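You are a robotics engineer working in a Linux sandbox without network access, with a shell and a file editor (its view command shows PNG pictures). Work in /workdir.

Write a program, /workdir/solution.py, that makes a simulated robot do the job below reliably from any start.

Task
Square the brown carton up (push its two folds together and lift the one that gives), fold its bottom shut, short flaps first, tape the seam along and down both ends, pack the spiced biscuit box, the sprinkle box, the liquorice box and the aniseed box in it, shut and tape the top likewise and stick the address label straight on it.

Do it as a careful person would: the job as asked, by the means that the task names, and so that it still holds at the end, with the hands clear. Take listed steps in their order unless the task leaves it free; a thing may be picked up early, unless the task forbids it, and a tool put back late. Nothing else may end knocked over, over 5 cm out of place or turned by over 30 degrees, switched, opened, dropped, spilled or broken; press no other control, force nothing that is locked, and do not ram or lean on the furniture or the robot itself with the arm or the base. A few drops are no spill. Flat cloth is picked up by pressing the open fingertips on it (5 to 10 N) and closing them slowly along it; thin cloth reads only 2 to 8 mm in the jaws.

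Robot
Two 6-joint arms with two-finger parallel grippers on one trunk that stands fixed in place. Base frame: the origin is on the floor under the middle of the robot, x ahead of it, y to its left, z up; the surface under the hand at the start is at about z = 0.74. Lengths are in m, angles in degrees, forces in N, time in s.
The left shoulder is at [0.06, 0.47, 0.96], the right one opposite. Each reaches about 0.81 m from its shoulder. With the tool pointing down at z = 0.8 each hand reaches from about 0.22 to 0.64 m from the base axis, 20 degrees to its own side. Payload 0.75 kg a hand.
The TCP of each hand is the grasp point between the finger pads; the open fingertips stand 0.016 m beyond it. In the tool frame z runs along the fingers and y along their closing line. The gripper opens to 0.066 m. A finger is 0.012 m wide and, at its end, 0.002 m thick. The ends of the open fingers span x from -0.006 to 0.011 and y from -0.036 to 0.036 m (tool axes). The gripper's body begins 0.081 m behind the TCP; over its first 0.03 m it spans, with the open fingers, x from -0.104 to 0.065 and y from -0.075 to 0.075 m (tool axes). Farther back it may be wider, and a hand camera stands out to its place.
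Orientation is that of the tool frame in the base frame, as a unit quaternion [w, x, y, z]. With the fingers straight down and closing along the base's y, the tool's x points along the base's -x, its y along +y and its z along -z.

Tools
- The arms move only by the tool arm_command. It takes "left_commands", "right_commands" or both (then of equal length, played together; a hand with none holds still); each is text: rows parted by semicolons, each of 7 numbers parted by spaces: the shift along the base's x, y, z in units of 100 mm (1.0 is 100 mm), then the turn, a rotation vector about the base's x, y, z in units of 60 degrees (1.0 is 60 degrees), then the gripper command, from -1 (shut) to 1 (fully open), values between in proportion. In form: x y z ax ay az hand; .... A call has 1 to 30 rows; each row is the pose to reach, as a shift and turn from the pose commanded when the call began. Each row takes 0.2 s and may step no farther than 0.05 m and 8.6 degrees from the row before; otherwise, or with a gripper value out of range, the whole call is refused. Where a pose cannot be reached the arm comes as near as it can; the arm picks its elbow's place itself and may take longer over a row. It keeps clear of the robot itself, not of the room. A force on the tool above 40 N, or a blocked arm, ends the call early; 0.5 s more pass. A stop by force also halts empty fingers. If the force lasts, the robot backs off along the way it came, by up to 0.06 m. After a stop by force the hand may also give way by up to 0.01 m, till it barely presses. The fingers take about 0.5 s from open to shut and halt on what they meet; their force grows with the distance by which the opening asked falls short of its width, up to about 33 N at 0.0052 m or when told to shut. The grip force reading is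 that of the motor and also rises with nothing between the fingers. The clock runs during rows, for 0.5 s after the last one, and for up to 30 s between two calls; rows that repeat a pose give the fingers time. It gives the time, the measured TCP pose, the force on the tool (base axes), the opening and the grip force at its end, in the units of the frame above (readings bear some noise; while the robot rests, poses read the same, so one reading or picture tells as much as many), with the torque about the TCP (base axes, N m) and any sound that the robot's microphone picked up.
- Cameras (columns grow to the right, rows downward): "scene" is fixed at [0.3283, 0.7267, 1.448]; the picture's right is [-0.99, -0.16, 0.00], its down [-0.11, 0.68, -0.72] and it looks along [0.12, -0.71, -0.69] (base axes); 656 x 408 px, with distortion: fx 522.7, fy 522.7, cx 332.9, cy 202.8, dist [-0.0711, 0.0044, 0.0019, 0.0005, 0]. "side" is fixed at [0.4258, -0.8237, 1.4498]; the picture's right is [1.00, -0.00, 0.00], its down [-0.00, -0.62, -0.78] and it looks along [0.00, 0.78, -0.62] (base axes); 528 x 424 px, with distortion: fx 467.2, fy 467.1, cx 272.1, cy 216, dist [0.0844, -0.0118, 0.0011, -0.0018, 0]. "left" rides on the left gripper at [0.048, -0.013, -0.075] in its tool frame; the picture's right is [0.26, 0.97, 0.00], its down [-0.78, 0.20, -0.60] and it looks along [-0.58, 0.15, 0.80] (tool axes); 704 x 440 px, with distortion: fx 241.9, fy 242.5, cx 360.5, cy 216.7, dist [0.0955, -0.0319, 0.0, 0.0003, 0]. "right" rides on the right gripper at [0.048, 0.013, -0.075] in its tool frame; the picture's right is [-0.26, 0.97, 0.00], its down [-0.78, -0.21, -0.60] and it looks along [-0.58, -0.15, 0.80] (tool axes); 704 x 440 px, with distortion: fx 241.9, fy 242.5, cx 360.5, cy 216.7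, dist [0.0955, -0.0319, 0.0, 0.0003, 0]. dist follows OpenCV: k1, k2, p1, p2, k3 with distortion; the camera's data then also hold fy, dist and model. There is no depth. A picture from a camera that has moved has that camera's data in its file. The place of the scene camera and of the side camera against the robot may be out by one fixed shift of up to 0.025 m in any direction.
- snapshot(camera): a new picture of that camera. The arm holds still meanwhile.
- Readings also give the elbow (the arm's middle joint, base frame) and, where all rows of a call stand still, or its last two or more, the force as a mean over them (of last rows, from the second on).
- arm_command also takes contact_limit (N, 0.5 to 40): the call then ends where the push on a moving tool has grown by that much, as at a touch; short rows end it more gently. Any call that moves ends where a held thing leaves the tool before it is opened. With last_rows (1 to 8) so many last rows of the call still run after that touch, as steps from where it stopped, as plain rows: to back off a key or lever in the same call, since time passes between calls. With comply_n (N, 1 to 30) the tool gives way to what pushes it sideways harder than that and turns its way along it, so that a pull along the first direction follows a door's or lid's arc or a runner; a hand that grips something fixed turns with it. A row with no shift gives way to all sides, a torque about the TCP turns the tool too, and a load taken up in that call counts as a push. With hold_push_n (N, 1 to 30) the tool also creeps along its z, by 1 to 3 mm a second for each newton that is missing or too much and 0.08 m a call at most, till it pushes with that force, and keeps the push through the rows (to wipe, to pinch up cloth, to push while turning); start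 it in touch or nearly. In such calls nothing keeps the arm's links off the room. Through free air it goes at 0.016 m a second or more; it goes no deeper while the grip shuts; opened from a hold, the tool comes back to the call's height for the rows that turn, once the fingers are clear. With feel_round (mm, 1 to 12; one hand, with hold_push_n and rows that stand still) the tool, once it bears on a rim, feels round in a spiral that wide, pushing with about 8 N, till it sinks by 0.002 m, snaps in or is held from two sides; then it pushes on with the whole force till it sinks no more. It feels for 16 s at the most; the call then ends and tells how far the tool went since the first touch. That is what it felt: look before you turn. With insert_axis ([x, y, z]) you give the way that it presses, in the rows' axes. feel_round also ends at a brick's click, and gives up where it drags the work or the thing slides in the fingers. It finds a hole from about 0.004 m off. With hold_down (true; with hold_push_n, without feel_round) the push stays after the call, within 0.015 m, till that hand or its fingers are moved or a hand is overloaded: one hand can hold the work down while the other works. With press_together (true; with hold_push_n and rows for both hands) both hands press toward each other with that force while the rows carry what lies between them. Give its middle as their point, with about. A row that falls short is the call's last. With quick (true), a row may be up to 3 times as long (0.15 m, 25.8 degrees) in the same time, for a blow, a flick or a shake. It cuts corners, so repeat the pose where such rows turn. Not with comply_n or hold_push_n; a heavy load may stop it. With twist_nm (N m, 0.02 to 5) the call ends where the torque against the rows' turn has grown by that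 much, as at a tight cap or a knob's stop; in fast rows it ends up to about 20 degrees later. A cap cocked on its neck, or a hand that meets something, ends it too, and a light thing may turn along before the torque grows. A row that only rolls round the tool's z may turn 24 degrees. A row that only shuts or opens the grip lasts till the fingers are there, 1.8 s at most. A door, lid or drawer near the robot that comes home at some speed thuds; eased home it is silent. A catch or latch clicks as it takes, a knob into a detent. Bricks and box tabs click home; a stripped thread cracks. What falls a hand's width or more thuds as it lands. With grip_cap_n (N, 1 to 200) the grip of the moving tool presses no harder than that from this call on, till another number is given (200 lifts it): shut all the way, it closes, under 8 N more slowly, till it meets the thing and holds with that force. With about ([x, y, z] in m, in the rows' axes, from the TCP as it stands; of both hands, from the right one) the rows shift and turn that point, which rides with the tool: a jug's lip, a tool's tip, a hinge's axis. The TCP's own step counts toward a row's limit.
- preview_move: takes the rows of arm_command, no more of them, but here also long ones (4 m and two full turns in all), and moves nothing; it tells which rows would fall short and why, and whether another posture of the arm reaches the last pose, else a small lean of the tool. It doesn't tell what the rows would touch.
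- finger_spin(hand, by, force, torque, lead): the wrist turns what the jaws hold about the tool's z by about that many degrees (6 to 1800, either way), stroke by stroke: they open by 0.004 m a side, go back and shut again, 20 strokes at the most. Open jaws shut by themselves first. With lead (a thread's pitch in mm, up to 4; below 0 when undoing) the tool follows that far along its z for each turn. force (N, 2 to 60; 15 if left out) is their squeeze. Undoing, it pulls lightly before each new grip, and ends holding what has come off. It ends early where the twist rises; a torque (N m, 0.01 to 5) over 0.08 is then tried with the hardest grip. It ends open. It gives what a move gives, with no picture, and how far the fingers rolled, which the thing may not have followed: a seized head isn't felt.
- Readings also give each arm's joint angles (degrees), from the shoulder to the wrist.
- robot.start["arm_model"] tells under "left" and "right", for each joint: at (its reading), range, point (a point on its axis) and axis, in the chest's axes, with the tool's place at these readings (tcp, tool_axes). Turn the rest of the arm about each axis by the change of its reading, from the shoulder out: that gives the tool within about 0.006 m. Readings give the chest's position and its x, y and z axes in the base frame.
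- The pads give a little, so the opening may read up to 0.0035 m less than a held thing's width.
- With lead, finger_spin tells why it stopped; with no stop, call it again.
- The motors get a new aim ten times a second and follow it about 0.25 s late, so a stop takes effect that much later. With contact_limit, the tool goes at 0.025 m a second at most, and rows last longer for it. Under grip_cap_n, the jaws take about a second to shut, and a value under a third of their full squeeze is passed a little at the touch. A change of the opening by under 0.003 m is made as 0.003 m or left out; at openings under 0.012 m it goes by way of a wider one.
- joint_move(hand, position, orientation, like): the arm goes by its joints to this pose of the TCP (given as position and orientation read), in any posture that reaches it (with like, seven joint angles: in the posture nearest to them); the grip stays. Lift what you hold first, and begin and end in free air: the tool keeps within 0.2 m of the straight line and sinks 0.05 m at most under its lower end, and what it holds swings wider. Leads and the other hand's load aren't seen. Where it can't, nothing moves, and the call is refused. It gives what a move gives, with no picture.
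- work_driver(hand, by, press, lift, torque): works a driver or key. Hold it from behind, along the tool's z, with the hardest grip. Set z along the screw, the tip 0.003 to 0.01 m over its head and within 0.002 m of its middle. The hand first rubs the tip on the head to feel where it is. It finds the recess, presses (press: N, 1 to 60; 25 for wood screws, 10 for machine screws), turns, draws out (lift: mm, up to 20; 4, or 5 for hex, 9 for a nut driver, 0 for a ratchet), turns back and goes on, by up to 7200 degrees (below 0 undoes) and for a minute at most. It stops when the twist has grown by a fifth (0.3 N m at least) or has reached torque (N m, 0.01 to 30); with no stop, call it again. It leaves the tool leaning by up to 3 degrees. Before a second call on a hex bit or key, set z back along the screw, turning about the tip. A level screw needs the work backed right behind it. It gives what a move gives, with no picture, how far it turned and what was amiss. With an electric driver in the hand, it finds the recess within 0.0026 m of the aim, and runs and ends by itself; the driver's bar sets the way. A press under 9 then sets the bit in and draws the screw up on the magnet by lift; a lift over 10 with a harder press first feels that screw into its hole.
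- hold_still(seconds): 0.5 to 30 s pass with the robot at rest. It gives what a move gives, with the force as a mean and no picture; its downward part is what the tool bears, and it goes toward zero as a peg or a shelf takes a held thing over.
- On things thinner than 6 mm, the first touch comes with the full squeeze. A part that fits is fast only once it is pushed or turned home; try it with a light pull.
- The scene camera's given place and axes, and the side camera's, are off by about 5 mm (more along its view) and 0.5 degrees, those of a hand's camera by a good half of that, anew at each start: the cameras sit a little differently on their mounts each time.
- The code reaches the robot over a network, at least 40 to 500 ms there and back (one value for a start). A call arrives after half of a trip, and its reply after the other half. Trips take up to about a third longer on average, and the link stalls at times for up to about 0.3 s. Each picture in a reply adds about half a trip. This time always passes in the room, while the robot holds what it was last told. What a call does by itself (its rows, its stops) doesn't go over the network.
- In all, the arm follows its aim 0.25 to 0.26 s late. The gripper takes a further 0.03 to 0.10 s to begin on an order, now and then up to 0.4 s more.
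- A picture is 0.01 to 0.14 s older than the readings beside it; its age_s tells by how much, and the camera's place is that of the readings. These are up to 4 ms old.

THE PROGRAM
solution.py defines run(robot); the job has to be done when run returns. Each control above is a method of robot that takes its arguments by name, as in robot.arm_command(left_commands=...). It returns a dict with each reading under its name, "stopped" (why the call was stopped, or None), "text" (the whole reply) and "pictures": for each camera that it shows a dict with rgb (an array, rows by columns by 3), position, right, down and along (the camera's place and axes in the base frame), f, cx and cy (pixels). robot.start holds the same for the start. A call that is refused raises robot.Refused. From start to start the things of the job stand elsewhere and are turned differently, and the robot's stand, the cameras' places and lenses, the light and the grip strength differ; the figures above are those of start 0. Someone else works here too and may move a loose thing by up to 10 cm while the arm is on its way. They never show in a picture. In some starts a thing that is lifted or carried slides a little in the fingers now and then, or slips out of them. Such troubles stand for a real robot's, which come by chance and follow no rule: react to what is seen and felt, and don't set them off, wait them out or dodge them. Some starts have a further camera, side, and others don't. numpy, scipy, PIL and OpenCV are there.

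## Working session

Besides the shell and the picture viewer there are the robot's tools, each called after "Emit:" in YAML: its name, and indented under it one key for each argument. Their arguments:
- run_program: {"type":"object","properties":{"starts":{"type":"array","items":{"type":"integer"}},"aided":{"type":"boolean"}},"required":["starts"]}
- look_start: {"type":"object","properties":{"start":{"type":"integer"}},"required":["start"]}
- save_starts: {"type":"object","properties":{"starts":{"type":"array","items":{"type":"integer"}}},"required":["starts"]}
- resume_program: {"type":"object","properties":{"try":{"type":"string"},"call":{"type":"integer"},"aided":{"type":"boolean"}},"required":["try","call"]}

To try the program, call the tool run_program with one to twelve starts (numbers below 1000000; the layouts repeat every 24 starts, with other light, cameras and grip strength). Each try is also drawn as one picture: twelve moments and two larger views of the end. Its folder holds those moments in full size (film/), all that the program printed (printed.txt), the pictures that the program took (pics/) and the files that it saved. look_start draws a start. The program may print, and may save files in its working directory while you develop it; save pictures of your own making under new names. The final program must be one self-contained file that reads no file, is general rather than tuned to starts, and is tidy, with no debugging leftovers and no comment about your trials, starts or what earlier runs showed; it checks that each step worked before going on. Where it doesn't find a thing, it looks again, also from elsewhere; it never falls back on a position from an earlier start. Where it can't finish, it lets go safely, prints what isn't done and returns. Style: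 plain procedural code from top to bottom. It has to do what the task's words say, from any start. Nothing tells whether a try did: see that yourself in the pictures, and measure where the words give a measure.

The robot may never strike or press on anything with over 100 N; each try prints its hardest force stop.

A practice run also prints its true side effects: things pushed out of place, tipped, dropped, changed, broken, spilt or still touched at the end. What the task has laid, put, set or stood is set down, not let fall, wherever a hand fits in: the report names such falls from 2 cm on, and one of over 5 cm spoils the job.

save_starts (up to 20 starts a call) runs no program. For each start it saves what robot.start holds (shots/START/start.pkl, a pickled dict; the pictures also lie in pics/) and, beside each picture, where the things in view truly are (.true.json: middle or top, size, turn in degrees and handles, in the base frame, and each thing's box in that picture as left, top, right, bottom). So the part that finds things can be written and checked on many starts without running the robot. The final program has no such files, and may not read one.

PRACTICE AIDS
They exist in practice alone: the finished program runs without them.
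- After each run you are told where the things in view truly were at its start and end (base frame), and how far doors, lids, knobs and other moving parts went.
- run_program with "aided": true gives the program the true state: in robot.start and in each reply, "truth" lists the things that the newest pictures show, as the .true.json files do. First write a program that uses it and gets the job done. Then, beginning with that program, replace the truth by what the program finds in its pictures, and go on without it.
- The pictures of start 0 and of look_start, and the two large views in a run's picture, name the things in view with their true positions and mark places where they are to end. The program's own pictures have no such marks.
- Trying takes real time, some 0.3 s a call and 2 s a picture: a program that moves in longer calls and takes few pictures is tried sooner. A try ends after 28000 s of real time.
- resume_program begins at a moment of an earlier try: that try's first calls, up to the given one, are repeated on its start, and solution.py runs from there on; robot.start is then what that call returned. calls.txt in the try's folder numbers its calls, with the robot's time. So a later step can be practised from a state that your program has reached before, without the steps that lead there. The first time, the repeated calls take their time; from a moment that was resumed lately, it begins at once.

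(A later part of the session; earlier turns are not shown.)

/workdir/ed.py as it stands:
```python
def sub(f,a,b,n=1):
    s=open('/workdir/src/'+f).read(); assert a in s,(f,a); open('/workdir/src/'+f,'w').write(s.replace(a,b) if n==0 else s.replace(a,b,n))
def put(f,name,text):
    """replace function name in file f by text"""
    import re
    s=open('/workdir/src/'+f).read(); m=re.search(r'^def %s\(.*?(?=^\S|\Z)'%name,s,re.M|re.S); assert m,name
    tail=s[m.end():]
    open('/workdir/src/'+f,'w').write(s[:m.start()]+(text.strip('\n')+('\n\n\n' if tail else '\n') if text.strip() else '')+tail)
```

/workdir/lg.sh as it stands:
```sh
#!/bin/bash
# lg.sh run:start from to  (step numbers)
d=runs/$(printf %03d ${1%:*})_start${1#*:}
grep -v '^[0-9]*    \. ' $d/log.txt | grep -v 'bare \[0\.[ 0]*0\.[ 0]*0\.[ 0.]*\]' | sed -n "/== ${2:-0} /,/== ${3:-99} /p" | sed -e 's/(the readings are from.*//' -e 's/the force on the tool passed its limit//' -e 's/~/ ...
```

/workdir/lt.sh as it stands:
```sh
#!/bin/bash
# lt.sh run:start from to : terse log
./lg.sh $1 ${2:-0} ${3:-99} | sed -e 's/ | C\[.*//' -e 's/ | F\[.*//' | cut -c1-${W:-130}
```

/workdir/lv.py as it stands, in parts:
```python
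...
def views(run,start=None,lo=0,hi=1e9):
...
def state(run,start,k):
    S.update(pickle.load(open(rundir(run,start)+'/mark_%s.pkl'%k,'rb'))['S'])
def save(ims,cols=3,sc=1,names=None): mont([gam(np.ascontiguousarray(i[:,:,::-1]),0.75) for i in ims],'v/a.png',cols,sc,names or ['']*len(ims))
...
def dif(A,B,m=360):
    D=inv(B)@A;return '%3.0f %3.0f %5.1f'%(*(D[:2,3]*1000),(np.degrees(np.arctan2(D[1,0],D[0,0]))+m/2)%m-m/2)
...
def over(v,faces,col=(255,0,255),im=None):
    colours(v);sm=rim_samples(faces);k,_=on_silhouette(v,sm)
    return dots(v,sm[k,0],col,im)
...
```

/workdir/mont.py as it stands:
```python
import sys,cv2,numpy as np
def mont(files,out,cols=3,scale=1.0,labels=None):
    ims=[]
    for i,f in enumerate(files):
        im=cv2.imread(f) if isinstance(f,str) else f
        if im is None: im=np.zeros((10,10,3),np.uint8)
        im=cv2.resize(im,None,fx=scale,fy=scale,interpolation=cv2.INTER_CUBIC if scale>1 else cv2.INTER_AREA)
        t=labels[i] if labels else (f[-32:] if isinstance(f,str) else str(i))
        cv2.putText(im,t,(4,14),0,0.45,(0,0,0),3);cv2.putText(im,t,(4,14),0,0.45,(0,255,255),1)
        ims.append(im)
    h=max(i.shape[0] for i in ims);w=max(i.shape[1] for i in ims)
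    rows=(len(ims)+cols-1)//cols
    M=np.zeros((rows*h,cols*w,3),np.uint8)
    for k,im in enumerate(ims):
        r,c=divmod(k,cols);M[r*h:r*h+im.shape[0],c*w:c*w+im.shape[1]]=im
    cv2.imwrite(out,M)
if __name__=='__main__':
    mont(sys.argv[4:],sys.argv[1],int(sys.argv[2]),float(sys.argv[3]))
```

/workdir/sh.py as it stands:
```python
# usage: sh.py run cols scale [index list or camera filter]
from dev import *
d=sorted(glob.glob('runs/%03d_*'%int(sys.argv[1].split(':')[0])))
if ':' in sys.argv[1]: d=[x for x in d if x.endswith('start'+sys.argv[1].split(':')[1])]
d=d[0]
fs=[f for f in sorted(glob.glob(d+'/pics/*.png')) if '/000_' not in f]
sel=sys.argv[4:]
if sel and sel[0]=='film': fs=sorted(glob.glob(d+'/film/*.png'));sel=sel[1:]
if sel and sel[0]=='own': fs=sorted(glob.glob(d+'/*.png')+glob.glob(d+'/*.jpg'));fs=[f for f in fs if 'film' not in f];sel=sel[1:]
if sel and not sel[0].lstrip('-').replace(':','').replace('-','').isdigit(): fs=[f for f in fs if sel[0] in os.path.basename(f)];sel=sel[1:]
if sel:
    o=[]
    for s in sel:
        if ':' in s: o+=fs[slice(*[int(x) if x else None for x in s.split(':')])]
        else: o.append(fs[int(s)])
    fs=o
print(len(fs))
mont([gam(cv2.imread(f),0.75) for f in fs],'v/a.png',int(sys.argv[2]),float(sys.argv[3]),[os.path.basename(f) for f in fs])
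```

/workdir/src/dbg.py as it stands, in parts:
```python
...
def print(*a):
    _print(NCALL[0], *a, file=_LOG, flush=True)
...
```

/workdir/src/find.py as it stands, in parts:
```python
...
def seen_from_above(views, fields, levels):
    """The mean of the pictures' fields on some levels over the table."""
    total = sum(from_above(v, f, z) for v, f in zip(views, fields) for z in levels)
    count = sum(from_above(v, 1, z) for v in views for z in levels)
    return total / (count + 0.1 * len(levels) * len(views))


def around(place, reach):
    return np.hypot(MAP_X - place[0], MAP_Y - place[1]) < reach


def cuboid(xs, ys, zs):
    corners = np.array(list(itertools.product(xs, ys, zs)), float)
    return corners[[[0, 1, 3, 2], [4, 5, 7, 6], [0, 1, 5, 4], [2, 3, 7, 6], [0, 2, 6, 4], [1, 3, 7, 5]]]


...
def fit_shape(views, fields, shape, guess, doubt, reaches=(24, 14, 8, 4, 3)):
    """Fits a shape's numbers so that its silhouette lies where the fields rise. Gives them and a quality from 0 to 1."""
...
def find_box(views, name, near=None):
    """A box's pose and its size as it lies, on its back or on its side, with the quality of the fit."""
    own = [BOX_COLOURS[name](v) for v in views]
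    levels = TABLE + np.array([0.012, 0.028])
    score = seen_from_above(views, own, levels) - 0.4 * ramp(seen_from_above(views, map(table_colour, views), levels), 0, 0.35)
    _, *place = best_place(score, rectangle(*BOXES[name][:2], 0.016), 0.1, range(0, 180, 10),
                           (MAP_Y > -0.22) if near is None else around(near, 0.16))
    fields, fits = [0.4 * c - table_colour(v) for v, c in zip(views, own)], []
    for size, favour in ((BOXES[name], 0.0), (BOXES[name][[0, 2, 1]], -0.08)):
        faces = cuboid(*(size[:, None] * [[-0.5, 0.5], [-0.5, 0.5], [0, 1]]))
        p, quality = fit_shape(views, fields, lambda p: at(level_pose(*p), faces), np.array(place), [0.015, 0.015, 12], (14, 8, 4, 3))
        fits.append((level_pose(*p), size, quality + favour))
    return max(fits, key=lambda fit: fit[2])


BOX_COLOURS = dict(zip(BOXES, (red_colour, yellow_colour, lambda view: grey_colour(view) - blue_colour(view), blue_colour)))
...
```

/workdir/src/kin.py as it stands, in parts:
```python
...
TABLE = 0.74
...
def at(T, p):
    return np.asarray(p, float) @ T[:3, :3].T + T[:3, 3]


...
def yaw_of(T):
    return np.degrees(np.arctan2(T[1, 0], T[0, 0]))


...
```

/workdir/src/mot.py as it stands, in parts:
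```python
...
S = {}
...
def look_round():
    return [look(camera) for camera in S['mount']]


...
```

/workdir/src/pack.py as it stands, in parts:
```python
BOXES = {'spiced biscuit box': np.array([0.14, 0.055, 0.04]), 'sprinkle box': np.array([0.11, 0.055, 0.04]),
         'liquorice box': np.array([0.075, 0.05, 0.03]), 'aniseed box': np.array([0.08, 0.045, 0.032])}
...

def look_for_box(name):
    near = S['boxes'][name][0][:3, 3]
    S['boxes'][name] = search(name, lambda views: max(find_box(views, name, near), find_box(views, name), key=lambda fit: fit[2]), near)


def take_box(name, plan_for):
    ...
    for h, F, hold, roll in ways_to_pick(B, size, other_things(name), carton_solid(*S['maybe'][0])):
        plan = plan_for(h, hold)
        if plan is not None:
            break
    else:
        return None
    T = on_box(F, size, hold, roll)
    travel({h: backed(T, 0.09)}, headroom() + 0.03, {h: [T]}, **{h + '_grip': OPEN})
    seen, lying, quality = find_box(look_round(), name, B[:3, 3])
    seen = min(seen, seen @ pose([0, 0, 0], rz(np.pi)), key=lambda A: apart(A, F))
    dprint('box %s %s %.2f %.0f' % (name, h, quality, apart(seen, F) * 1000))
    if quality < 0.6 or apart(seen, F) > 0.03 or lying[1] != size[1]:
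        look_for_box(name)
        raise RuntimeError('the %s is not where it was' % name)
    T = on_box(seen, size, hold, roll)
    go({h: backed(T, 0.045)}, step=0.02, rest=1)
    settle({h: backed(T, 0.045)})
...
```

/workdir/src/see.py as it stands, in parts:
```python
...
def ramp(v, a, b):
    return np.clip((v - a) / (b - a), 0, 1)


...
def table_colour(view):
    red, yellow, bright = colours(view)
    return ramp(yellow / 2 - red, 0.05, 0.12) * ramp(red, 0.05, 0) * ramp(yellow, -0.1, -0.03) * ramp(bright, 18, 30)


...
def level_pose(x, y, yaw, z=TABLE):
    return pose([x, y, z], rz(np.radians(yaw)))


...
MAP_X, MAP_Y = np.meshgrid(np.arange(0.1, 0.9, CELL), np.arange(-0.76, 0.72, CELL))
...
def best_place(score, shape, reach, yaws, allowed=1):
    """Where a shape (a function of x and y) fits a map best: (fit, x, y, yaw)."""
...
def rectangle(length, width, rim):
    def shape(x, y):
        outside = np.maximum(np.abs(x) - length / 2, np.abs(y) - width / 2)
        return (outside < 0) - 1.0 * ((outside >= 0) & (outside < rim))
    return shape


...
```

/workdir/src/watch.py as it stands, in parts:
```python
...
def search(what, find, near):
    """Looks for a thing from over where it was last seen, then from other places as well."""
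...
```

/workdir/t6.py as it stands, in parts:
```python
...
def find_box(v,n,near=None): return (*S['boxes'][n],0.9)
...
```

```bash
cd /workdir; cat > t16.py <<'E'
from lv import *
state(118,0,10)
name='spiced biscuit box'
ims=[]
for lo,hi,slo,shi in ((444,447,449,452),(527,530,532,535)):
    V=views(118,0,lo,hi);W=views(118,0,slo,shi)
    B,size,q=find_box(W,name)
    seen,ly,q2=find_box(V,name,B[:3,3])
    print(q,q2,dif(seen,B,180),ly)
    faces=cuboid(*(size[:, None] * [[-0.5, 0.5], [-0.5, 0.5], [0, 1]]))
    fields=[0.4 * BOX_COLOURS[name](v) - table_colour(v) for v in V]
    p,q3=fit_shape(V,fields,lambda p: at(level_pose(*p), faces), np.array([*B[:2,3],yaw_of(B)]), [0.015, 0.015, 12], (14, 8, 4, 3))
    print('from known',q3,dif(level_pose(*p),B,180))
    for v in V:
        if v['camera']!='right':
            im=over(v,at(B,faces),(255,255,0)); im=over(v,at(seen,cuboid(*(ly[:, None] * [[-0.5, 0.5], [-0.5, 0.5], [0, 1]]))),im=im); ims.append(im)
save(ims,3,0.8)
E
python3 t16.py; cat src/see.py | sed -n 1,130p
```

```text
0.9230769230769231 0.33962264150943394  25   1  -1.6 [0.14  0.055 0.04 ]
from known 0.8608695652173913   6   2  -1.7
0.8783783783783784 0.3125 -22   1   0.6 [0.14  0.055 0.04 ]
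from known 0.9017857142857143  -1   0  -0.3


LONG, SHORT, DEEP, CARD = 0.24, 0.17, 0.101, 0.0035
FINGER = np.array([(x, y, z) for z, xs, ys in ((0.018, (-0.008, 0.011), (-0.002, 0.005)),
                                                (-0.035, (-0.011, 0.028), (-0.002, 0.026)),
                                                (-0.062, (-0.014, 0.034), (-0.002, 0.036)))
                   for x in xs for y in ys])
LENS = {h: pose([0.048, 0.013 * m, -0.075], frame([-0.577, -0.1535 * m, 0.802], x=[-0.257 * m, 0.966, 0]))
        for h, m in MIRROR.items()}


def clear_of_fingers(view):
    """1 where a picture isn't covered by the fingers of its own hand."""
    mask = np.ones(view['rgb'].shape[:2], np.uint8)
    if view['camera'] in HANDS:
        for side in (1, -1):
            c = at(inv(LENS[view['camera']]), (FINGER + [0, view['opening'] / 2, 0]) * [1, side, 1])
            uv = c[:, :2] / np.maximum(c[:, 2:], 0.004) * 1.04 * view['K'][0, 0] + view['K'][:2, 2]
            cv2.fillConvexPoly(mask, cv2.convexHull(uv.astype(np.int32)), 0)
    return cv2.erode(mask, np.ones((11, 11), np.uint8))


def colours(view):
    """Redness, yellowness and brightness of each pixel."""
    if 'colours' not in view:
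        f = cv2.GaussianBlur(view['rgb'].astype(np.float32), (0, 0), 0.8) + 4
        view['colours'] = np.log(f[..., 0] / f[..., 1]), np.log(f[..., 1] / f[..., 2]), f.max(2)
        view['clear'] = clear_of_fingers(view).astype(np.float32)
    return view['colours']


def ramp(v, a, b):
    return np.clip((v - a) / (b - a), 0, 1)


def card_colour(view):
    red, yellow, bright = colours(view)
    return (ramp(red, 0.0, 0.1) * ramp(red, 0.55, 0.45) * ramp(yellow, 0.1, 0.18) * ramp(yellow, 0.68, 0.55)
            * ramp(bright, 30, 50))


def table_colour(view):
    red, yellow, bright = colours(view)
    return ramp(yellow / 2 - red, 0.05, 0.12) * ramp(red, 0.05, 0) * ramp(yellow, -0.1, -0.03) * ramp(bright, 18, 30)


def warmth(view):
    f = view['rgb'].astype(np.float32)
    return cv2.GaussianBlur(2 * f[..., 0] - f[..., 1] - f[..., 2], (0, 0), 0.6) / 100


def edge_samples(a, b, inward, spacing=0.006):
    """Points along an edge, each with a second point along it and a third inside its face."""
    a, b = np.array(a, float), np.array(b, float)
    P = a + (b - a) * np.linspace(0.07, 0.93, max(3, int(np.linalg.norm(b - a) / spacing)))[:, None]
    return np.stack([P, P + 0.002 * unit(b - a), P + 0.002 * unit(inward)], 1)


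def across_edges(view, samples):
    """The pixels of edge samples and the directions from them into their faces."""
    p, along, inside = np.moveaxis(project(view, samples), 1, 0)
    n = (along - p)[:, ::-1] * [-1, 1]
    return p, n * (np.sign(((inside - p) * n).sum(1)) / (np.linalg.norm(n, axis=1) + 1e-9))[:, None]


def find_edges(view, field, samples, reach, least=0.04):
    """Searches across each edge sample for the steepest rise of a field toward its inside."""
    p, n = across_edges(view, samples)
    s = np.arange(-reach - 3, reach + 3.01, 0.5)
    uv = p[:, None] + n[:, None] * s[:, None]
    seen = cv2.erode((sample(view['clear'], uv) > 0.99).astype(np.uint8), np.ones((1, 11), np.uint8), borderValue=0)
    rise = gaussian_filter1d(sample(field, uv), 1.5 if reach < 10 else 3, axis=1, order=1) * seen
    k = np.clip((rise * (1 - 0.4 * np.abs(s) / reach)).argmax(1), 1, len(s) - 2)
    i = np.arange(len(k))
    a, b, c = rise[i, k - 1], rise[i, k], rise[i, k + 1]
    good = np.flatnonzero((b > least) & (a > 0) & (c > 0))
    at_s = s[k] + np.clip(0.25 * (a - c) / np.minimum(a - 2 * b + c, -1e-6), -0.25, 0.25)
    return good, (p + n * at_s[:, None])[good], n[good]


def edge_misses(view, P, found, T=None):
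    good, uv, n = found
    return np.nan_to_num(((project(view, P[good], T) - uv) * n).sum(1), nan=50.0)


def descend(misses, x, scale):
    """Robust steps toward the least misses, for unknowns that are scaled by how doubtful they are."""
    for _ in range(3):
        r = np.concatenate(misses(x))
        J = np.array([np.concatenate(misses(x + d)) - r for d in np.eye(len(x)) * 0.01]).T / 0.01
        w = 1 / (1 + (r / scale) ** 2) / (4 * scale) ** 2
        x = x - np.linalg.solve(J.T @ (J * w[:, None]) + np.eye(len(x)), J.T @ (w * r) + x)
    return x


def level_pose(x, y, yaw, z=TABLE):
    return pose([x, y, z], rz(np.radians(yaw)))


def flat_outline():
    """The upper outline of the flat carton, about the middle of its lower long wall."""
    low, high, a, d, c = 2 * CARD, 0.0132, LONG / 2, LONG / 2 - SHORT, -LONG / 2 - SHORT
    edges = [edge_samples([-0.05, a + 0.0005, low], [0.05, a + 0.0005, low], [0, -1, 0]),
             edge_samples([-0.05, c - 0.0005, high], [0.05, c - 0.0005, high], [0, 1, 0])]
    for s in (1, -1):
        edges += [edge_samples([s * 0.134, a - 0.003, low], [s * 0.134, d + 0.003, high], [-s, 0, 0]),
                  edge_samples([s * 0.1372, d - 0.003, high], [s * 0.1372, c + 0.003, high], [-s, 0, 0]),
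                  edge_samples([s * 0.055, a - 0.003, low], [s * 0.133, a - 0.003, low], [0, -1, 0]),
                  edge_samples([s * 0.055, c + 0.003, high], [s * 0.137, c + 0.003, high], [0, 1, 0])]
    return np.concatenate(edges)


def calibrate(views, place, doubt=(60, 60, 20)):
    """Fits joint offsets, camera mounts and the flat carton's place to pictures of its outline."""
    cameras = sorted({v['camera'] for v in views})
    outline = flat_outline()
    spread = list(doubt) + [1.2, 0.8, 0.8, 2.5, 2.5, 5, 7, 7, 0.7] * 2
    for camera in cameras:
        spread += [3.5, 3.5, 5, 0.3, 0.3, 0.3] if camera in HANDS else [15, 15, 15, 0.6, 0.6, 0.6]
    spread = np.array(spread)

    def unpack(x):
        x = x * spread
        C = level_pose(place[0] + x[0] / 1000, place[1] + x[1] / 1000, place[2] + x[2])
        return C, dict(zip(HANDS, x[3:21].reshape(2, 9))), dict(zip(cameras, x[21:].reshape(-1, 6)))

    def misses(x):
        C, offset, mount = unpack(x)
        P = at(C, outline[:, 0])
        return [edge_misses(v, P, f, camera_pose(v, offset.get(v['camera']), mount[v['camera']]))
```

View /workdir/v/a.png

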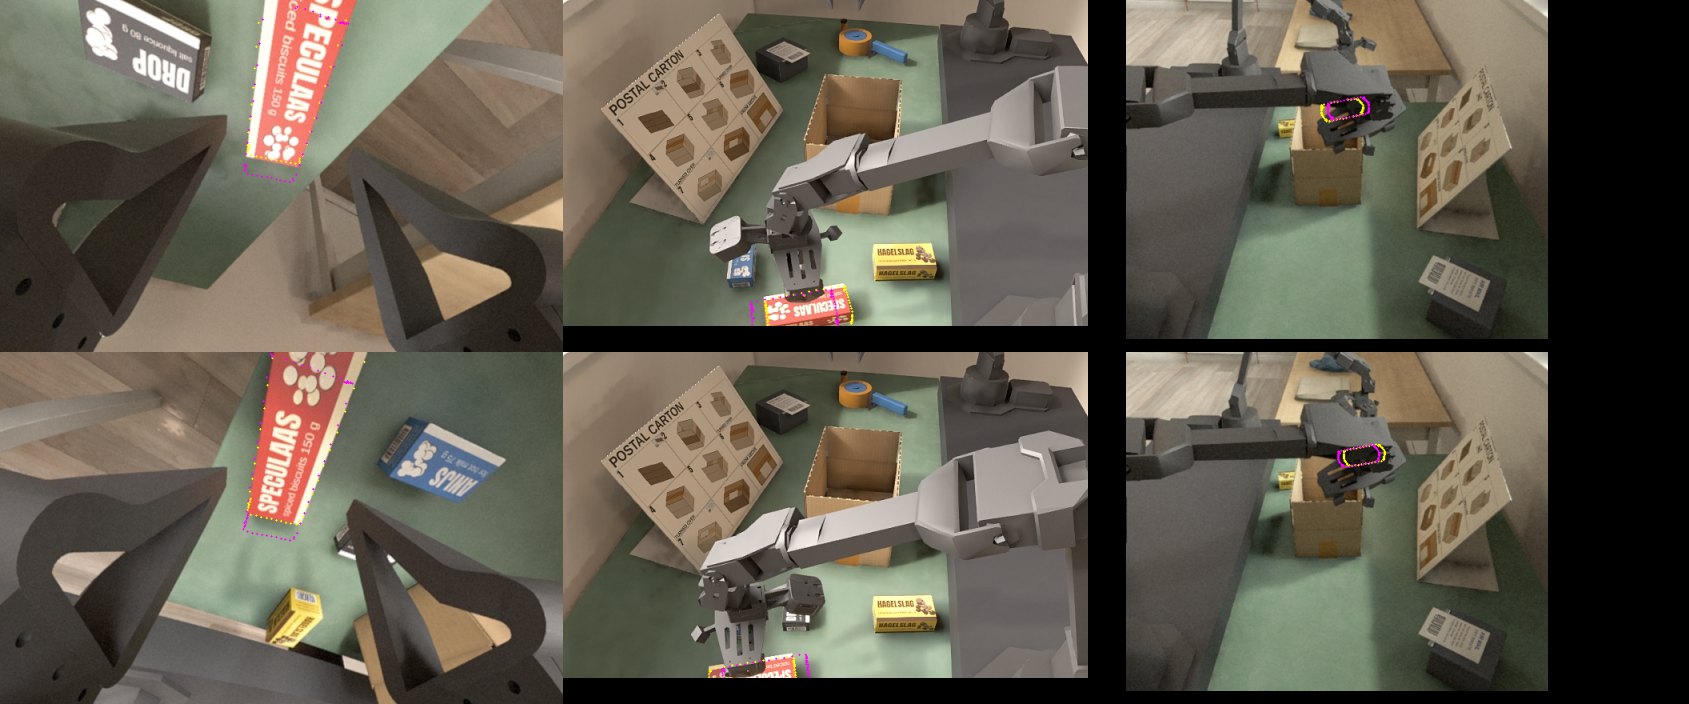

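```bash
cd /workdir; python3 - <<'E'
from ed import *
put('find.py','find_box','''def find_box(views, name, last=None):
    """A box's pose and its size as it lies, on its back or on its side, with the quality of the fit. Its last pose narrows the search."""
    own = [BOX_COLOURS[name](v) for v in views]
    levels = TABLE + np.array([0.012, 0.028])
    score = seen_from_above(views, own, levels) - 0.4 * ramp(seen_from_above(views, map(table_colour, views), levels), 0, 0.35)
    places = [best_place(score, rectangle(*BOXES[name][:2], 0.016), 0.1, range(0, 180, 10),
                         (MAP_Y > -0.33) if last is None else around(last[:3, 3], 0.16))[1:]]
    if last is not None:
        places.append((*last[:2, 3], yaw_of(last)))
    fields, fits = [0.4 * c - table_colour(v) for v, c in zip(views, own)], []
    for place, (size, favour) in itertools.product(places, ((BOXES[name], 0.0), (BOXES[name][[0, 2, 1]], -0.08))):
        faces = cuboid(*(size[:, None] * [[-0.5, 0.5], [-0.5, 0.5], [0, 1]]))
        p, quality = fit_shape(views, fields, lambda p: at(level_pose(*p), faces), np.array(place), [0.015, 0.015, 12], (14, 8, 4, 3))
        fits.append((level_pose(*p), size, quality + favour))
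    return max(fits, key=lambda fit: fit[2])
''')
sub('find.py','(MAP_Y > -0.33)','(MAP_Y > -0.22)')
put('pack.py','look_for_box','''def look_for_box(name):
    last = S['boxes'][name][0]
    S['boxes'][name] = search(name, lambda views: max(find_box(views, name, last), find_box(views, name), key=lambda fit: fit[2]), last[:3, 3])
''')
sub('pack.py',"find_box(look_round(), name, B[:3, 3])","find_box(look_round(), name, B)")
E
grep -n "find_box" src/*.py *.py | grep -v "^solution\|^t1\|^old" | head -20; sed -i 's/B\[:3,3\])/B)/' t16.py; python3 t16.py; grep -n -A3 "^395 \|^424 \|^394 " runs/118_start0/log.txt | cut -c1-400; grep -c . runs/118_start0/calls.txt; sed -n '394,397p' runs/118_start0/calls.txt | cut -c1-300; cat src/dbg.py src/devrun.py
```

```text
src/find.py:104:def find_box(views, name, last=None):
src/pack.py:118:    S['boxes'][name] = search(name, lambda views: max(find_box(views, name, last), find_box(views, name), key=lambda fit: fit[2]), last[:3, 3])
src/pack.py:132:    seen, lying, quality = find_box(look_round(), name, B)
src/start.py:41:        *found, quality = find_box(views, name)
src/start.py:42:        S['boxes'][name] = found if quality > 0.7 else search(name, lambda views: find_box(views, name), [0.45, 0.25])
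q1.py:6:        B,size,q=find_box(sv,n);t=TR[n];o.append('%s %s%.2f'%(dif(B,level_pose(*t['centre'][:2],t['yaw']),180),'' if size[1]>size[2] else 'S',q))
t6.py:18:def find_box(v,n,near=None): return (*S['boxes'][n],0.9)
0.9230769230769231 0.8608695652173913   6   2  -1.7 [0.14  0.055 0.04 ]
from known 0.8608695652173913   6   2  -1.7
0.8783783783783784 0.9017857142857143  -1   0  -0.3 [0.14  0.055 0.04 ]
from known 0.9017857142857143  -1   0  -0.3
135:394   gripped 53.3 8.9 | C[468 38 792] y-90 t90 w89 L-0 R0 F1 B1 F[-2  0  3][-3  0 -1]
136:395   STOP stopped in row 6 (left hand): the held thing left the tool; the commanded pose is now the measured one
137:395 Trouble: a move was cut short: stopped in row 6 (left hand): the held thing left the tool; the commanded pose is now the measured one
138-406   watch q0.88 squat [382 34] y0 a1 [ 0  1 -2 -5] ERR 1 2 y0.8 | C[468 38 792] y-90 t90 w89 L-0 R0 F1 B1 F[-6  0 -2][-7 -1 -2]
139-408   inside 0.00 | C[468 38 792] y-90 t90 w89 L-0 R0 F1 B1 F[ 1 -1  2][-5 -1  0]
140-413   watch q0.89 squat [382 34] y0 a1 [ 0  1 -3 -1] ERR 1 2 y0.8 | C[468 38 792] y-90 t90 w89 L-0 R0 F1 B1 F[ 7 -1  1][-5 -2 -2]
--
143:424   STOP stopped in row 4 (left hand): the held thing left the tool; the commanded pose is now the measured one
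144:424 Trouble: a move was cut short: stopped in row 4 (left hand): the held thing left the tool; the commanded pose is now the measured one
145-435   watch q0.88 squat [382 34] y1 a1 [ 0  1 -3 -6] ERR 1 2 y1.0 | C[468 38 792] y-90 t90 w89 L-0 R0 F1 B1 F[-5  0 -2][-5 -1 -1]
146-437   inside 0.00 | C[468 38 792] y-90 t90 w89 L-0 R0 F1 B1 F[0 0 3][-3  0  0]
147-442   watch q0.88 squat [382 34] y0 a1 [ 0  1 -4 -2] ERR 1 2 y0.8 | C[468 38 792] y-90 t90 w89 L-0 R0 F1 B1 F[7 0 1][-4  0 -1]
709
394 670.0 s arm_command
395 672.5 s arm_command
396 673.7 s arm_command
397 675.0 s arm_command


# ---- development only ----
import pickle, os, sys, traceback, time as _time
np.set_printoptions(precision=3, suppress=True, linewidth=200)
TR = {}
NCALL = [0]
_LOG = open('log.txt', 'w')
_print = print
def print(*a):
    _print(NCALL[0], *a, file=_LOG, flush=True)
_call = call
def call(name, **args):
    r = _call(name, **args)
    NCALL[0] += 1
    if r.get('heard') and any(k not in ('rip', 'snap') for k in str(r['heard']).replace(',', ' ').split()): print('  heard', r['heard'])
    if name in ('arm_command', 'joint_move'):
        if r['stopped']: print('  STOP', r['stopped'][:110])
        for l in r['text'].split('\n'):
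            if not any(l.startswith(k) for k in ('stop', 'heard', 'time', 'left_', 'right_', 'chest', 'left joints', 'right joints')): print('  TEXT', l[:200], *[(read_joints(h).round(), S['q'][h].round()) for h in HANDS if h in l])
    for t in r.get('truth', []) or []:
        o = TR.get(t['name'])
        if o and 'centre' in t and ('box' in t['name'] or t['name'] in ('brown carton', 'blue tape gun', 'label feeder')):
            d = np.linalg.norm(np.subtract(o['centre'], t['centre']))
            if d > 0.008 and t['name'].split()[-2] not in S.get('what', '') and not ('tape' in t['name'] and 'tape' in S.get('what', '')) and (t['name'] != 'brown carton' or 'room' in S.get('what', '') or 'find' in S.get('what', '')):
                print('  MOVED since', o['t'], t['name'][:14], o['centre'], t['centre'], o['yaw'], t['yaw'])
        TR[t['name']] = dict(t, t=NCALL[0])
    return r
def mark(name):
    pickle.dump({'S': {k: v for k, v in S.items() if k not in ('robot', 'read', 'views', 'watched', 'carried')}, 'n': NCALL[0], 'TR': TR}, open('mark_%s.pkl' % name, 'wb'))
def ang(n):
    t = TR.get('brown carton ' + n)
    return '?' if t is None else '%.0f' % t['now'] + ('' if t['t'] == NCALL[0] else '~')
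def mm(v): return ' '.join('%.0f' % x for x in np.array(v) * 1000)
def fl():
    if 'brown carton' not in TR: return ''
    c = TR['brown carton']
    return 'C[%s] y%.0f t%.0f w%s ' % (mm(c['centre']), c['yaw'], c['tilt'], ang('left wall')) + ' '.join(k + ang(s + ' ' + S.get('end', 'bottom') + ' flap') for k, s in zip('LRFB', ('left', 'right', 'front', 'back')))
def ff(): return 'F%s%s' % (force('left').round().astype(int), force('right').round().astype(int))
def dprint(n): print(' ', n, '|', fl(), ff())
def show(n, quiet=0): print('   .', n, 'w', ang('left wall'), ff())
def gauged(p): return at(S.get('gauge', np.eye(4)), p)
def st(aim):
    s = ''
    g = TR.get('blue tape gun')
    if g and g['t'] == NCALL[0]:
        c = gauged(g['centre']); T = tool('right') @ inv(ON_HANDLE)
        d = unit(c - gauged(g['handles'][0])); Z = unit(T[:3, 2] - d * (d @ T[:3, 2]))
        G = pose(c, frame(Z, x=rot(Z, -np.degrees(np.arctan2(0.0175, 0.0935))) @ d))
        s = mm(at(inv(S['E']), at(G, ROLLER)) - [0, 0, TOP])
    print('   .', mm(aim), '|', mm(roller(S['E'], tool('right'))), '|', s, '|', mm(TR['brown carton']['centre'][:2]) if TR else '', 'F%.0f' % force('right')[2], 'M%.2f' % (np.array(S['read']['right_ft_torque']) @ S['E'][:3, 0]), S['read'].get('heard') or '')
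KEEP = []
_look = look
def look(c):
    v = _look(c)
    KEEP.append(dict({k: x for k, x in v.items() if k != 'rgb'}, TR=dict(TR), n=NCALL[0], tag=S.get('what'), maybe=list(S.get('maybe', [])), gauge=S.get('gauge')))
    return v
def keep(): pickle.dump(KEEP, open('views.pkl', 'wb'))


_carton_state = carton_state
def carton_state(views):
    q, state = _carton_state(views)
    s = ''
    if state:
        level, p = state
        s = '%s [%s] y%.0f a%.0f %s' % ({TABLE: 'lying', TALL: 'tall', SQUAT: 'squat'}[level], mm(p[:2]), p[2], p[3], p[4:8].round().astype(int))
        if 'brown carton' in TR:
            c = TR['brown carton']; walls = carton_shape(level)(p)[[0, 3]].mean(1)
            e = min((w - gauged(c['centre']) for w in walls), key=np.linalg.norm)
            s += ' ERR %s y%.1f' % (mm(e[:2]), (p[2] - c['yaw'] - yaw_of(S.get('gauge', np.eye(4)))) % 180 - 90)
        S['E'] = level_pose(*p[:3], level)
    dprint('watch q%.2f %s' % (q, s))
    return q, state
_calibrate = calibrate
def calibrate(views, place, *a):
    r = _calibrate(views, place, *a)
    if 'brown carton' in TR:
        c = TR['brown carton']; T = level_pose(*c['centre'][:2], c['yaw'] + 90)
        S['gauge'] = r[0] @ inv(T); print('  gauge', mm((r[0] - T)[:2, 3]), '%.1f' % yaw_of(S['gauge']))
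    return r
def run(robot):
    begin(robot)
    for t in robot.start.get('truth', []) or []: TR[t['name']] = dict(t, t=0)
    if RESUME is not None:
        old = pickle.loads(RESUME)
        S.update(old['S']); NCALL[0] = old['n']
        for k, v in old['TR'].items(): TR.setdefault(k, v)
        S.setdefault('gun home', S['tape gun'])
    try:
        for k, (what, *step) in enumerate(JOB):
            if k < S.get('step', 0): continue
            S.update(step=k, what=what, end='top' if k > 9 else 'bottom'); mark(str(k))
            if k >= STOP_AT: break
            print('== %d %s t=%.0f' % (k, what, S['read']['time']))
            if not persist(*step):
                print('NOT DONE', what); _print('NOT DONE', what)
                break
        else:
            _print('all done'); print('ALL DONE')
        persist(withdraw)
    except Exception:
        print(traceback.format_exc()); _print('crash')
    keep()
```

```bash
cd /workdir; W=170 ./lt.sh 118:11 3 | head -40; W=170 ./lt.sh 118:15 3 | head -30;  W=170 ./lt.sh 118:7 1 5 | head -30; python3 sh.py 118:11 3 0.6 film 0,1,2,3,4,11
```

```text
35 == 3 make room round the liquorice box t=44
46 search liquorice box 0.96
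56 search liquorice box 0.97
66 search liquorice box 0.97
77 search liquorice box 0.97
87 search liquorice box 0.98
97 search liquorice box 0.97
107 search liquorice box 0.97
117 search liquorice box 0.97
127 search liquorice box 0.97
137 search liquorice box 0.97
148 search liquorice box 0.97
159 search liquorice box 0.97
159 NOT DONE make room round the liquorice box
36 == 3 make room round the liquorice box t=53
47 search liquorice box 0.90
58 search liquorice box 0.91
69 search liquorice box 0.90
80 search liquorice box 0.89
91 search liquorice box 0.92
101 search liquorice box 0.90
112 search liquorice box 0.93
122 search liquorice box 0.91
133 search liquorice box 0.91
144 search liquorice box 0.93
154 search liquorice box 0.91
165 search liquorice box 0.91
165 NOT DONE make room round the liquorice box
36 == 1 make room round the spiced biscuit box t=50
36 == 2 make room round the sprinkle box t=50
41 box sprinkle box left 0.96 1
46 gripped 54.2 9.7
51 == 3 make room round the liquorice box t=83
62 search liquorice box 0.90
67 box liquorice box left 0.79 5
72 gripped 52.3 9.8
77 == 4 make room round the aniseed box t=124
83 box aniseed box left 0.92 3
88 gripped 46.6 9.8
93 == 5 square the carton up t=154
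0Traceback (most recent call last):
  File "/workdir/sh.py", line 18, in <module>
    mont([gam(cv2.imread(f),0.75) for f in fs],'v/a.png',int(sys.argv[2]),float(sys.argv[3]),[os.path.basename(f) for f in fs])
    ~~~~^^^^^^^^^^^^^^^^^^^^^^^^^^^^^^^^^^^^^^^^^^^^^^^^^^^^^^^^^^^^^^^^^^^^^^^^^^^^^^^^^^^^^^^^^^^^^^^^^^^^^^^^^^^^^^^^^^^^^^^
  File "/workdir/mont.py", line 11, in mont
    h=max(i.shape[0] for i in ims);w=max(i.shape[1] for i in ims)
ValueError: max() iterable argument is empty
```

View /workdir/v/a.png

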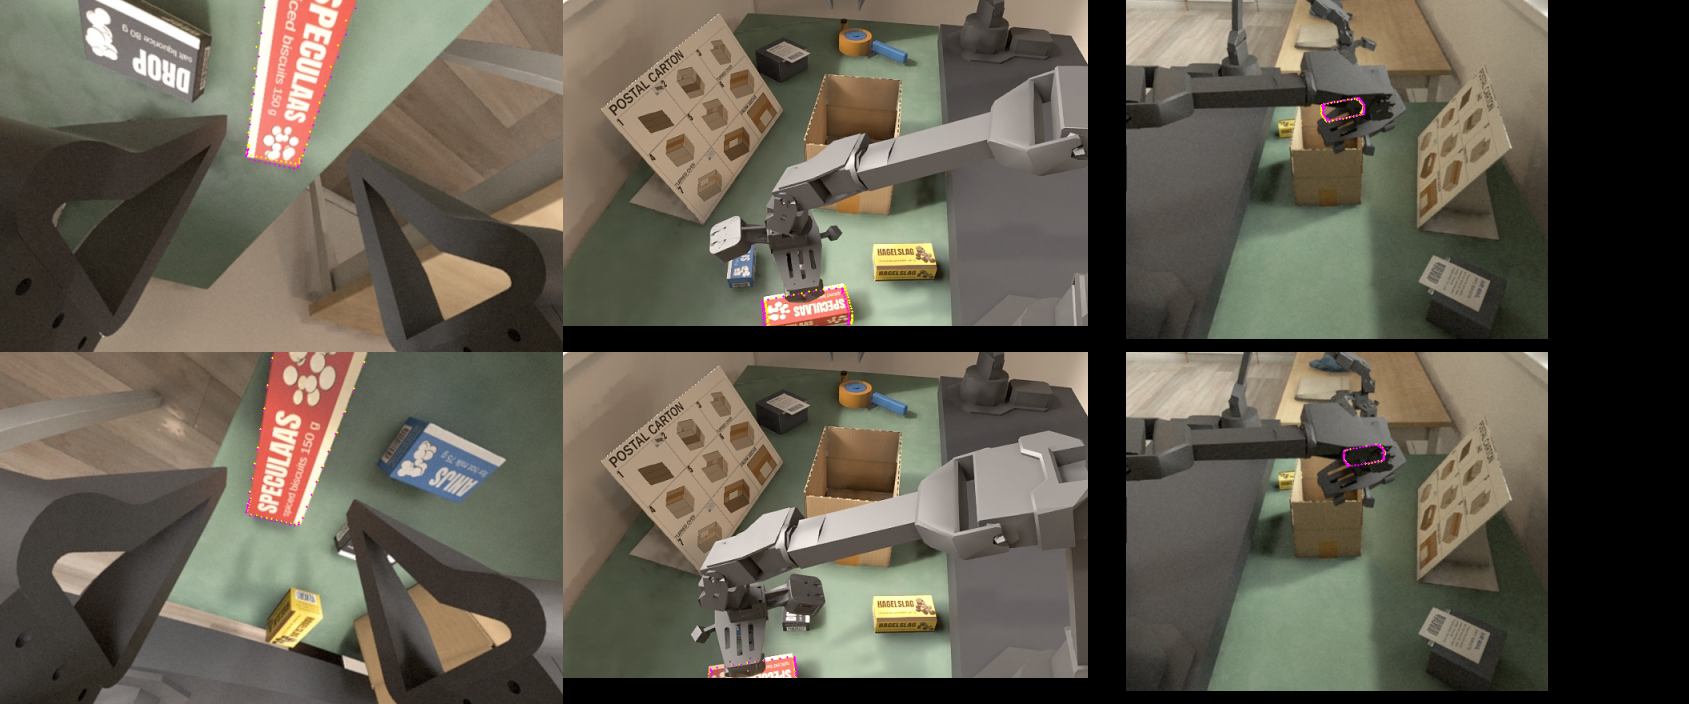

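```bash
cd /workdir; cat sh.py; cat > t16.py <<'E'
from lv import *
ims=[]
for st_ in (11,15,7):
    V=views(118,st_,25,170 if st_!=7 else 70)
    last=None
    for v in V:
        t=v['TR'].get('liquorice box')
        if t and (t['centre'],t['yaw'])!=last:
            last=(t['centre'],t['yaw']); print(st_,v['n'],last)
    sc=[v for v in V if v['camera']=='scene']
    ims+=[sc[0]['rgb'],sc[1]['rgb'],sc[-1]['rgb']]
save(ims,3,0.8)
E
python3 t16.py
```

```text
# usage: sh.py run cols scale [index list or camera filter]
from dev import *
d=sorted(glob.glob('runs/%03d_*'%int(sys.argv[1].split(':')[0])))
if ':' in sys.argv[1]: d=[x for x in d if x.endswith('start'+sys.argv[1].split(':')[1])]
d=d[0]
fs=[f for f in sorted(glob.glob(d+'/pics/*.png')) if '/000_' not in f]
sel=sys.argv[4:]
if sel and sel[0]=='film': fs=sorted(glob.glob(d+'/film/*.png'));sel=sel[1:]
if sel and sel[0]=='own': fs=sorted(glob.glob(d+'/*.png')+glob.glob(d+'/*.jpg'));fs=[f for f in fs if 'film' not in f];sel=sel[1:]
if sel and not sel[0].lstrip('-').replace(':','').replace('-','').isdigit(): fs=[f for f in fs if sel[0] in os.path.basename(f)];sel=sel[1:]
if sel:
    o=[]
    for s in sel:
        if ':' in s: o+=fs[slice(*[int(x) if x else None for x in s.split(':')])]
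        else: o.append(fs[int(s)])
    fs=o
print(len(fs))
mont([gam(cv2.imread(f),0.75) for f in fs],'v/a.png',int(sys.argv[2]),float(sys.argv[3]),[os.path.basename(f) for f in fs])
11 25 ([0.653, 0.115, 0.755], -112.0)
11 43 ([0.69, 0.115, 0.755], -74.0)
11 53 ([0.697, 0.119, 0.755], -68.0)
11 63 ([0.7, 0.12, 0.755], -66.0)
15 26 ([0.639, -0.077, 0.755], 131.0)
15 44 ([0.655, -0.045, 0.755], 167.0)
15 55 ([0.654, -0.038, 0.755], 171.0)
15 77 ([0.654, -0.036, 0.755], 172.0)
15 88 ([0.654, -0.035, 0.755], 172.0)
15 98 ([0.654, -0.033, 0.755], 174.0)
15 109 ([0.654, -0.032, 0.755], 174.0)
15 151 ([0.654, -0.031, 0.755], 174.0)
7 26 ([0.64, 0.105, 0.755], -92.0)
7 59 ([0.663, 0.109, 0.755], -67.0)
```

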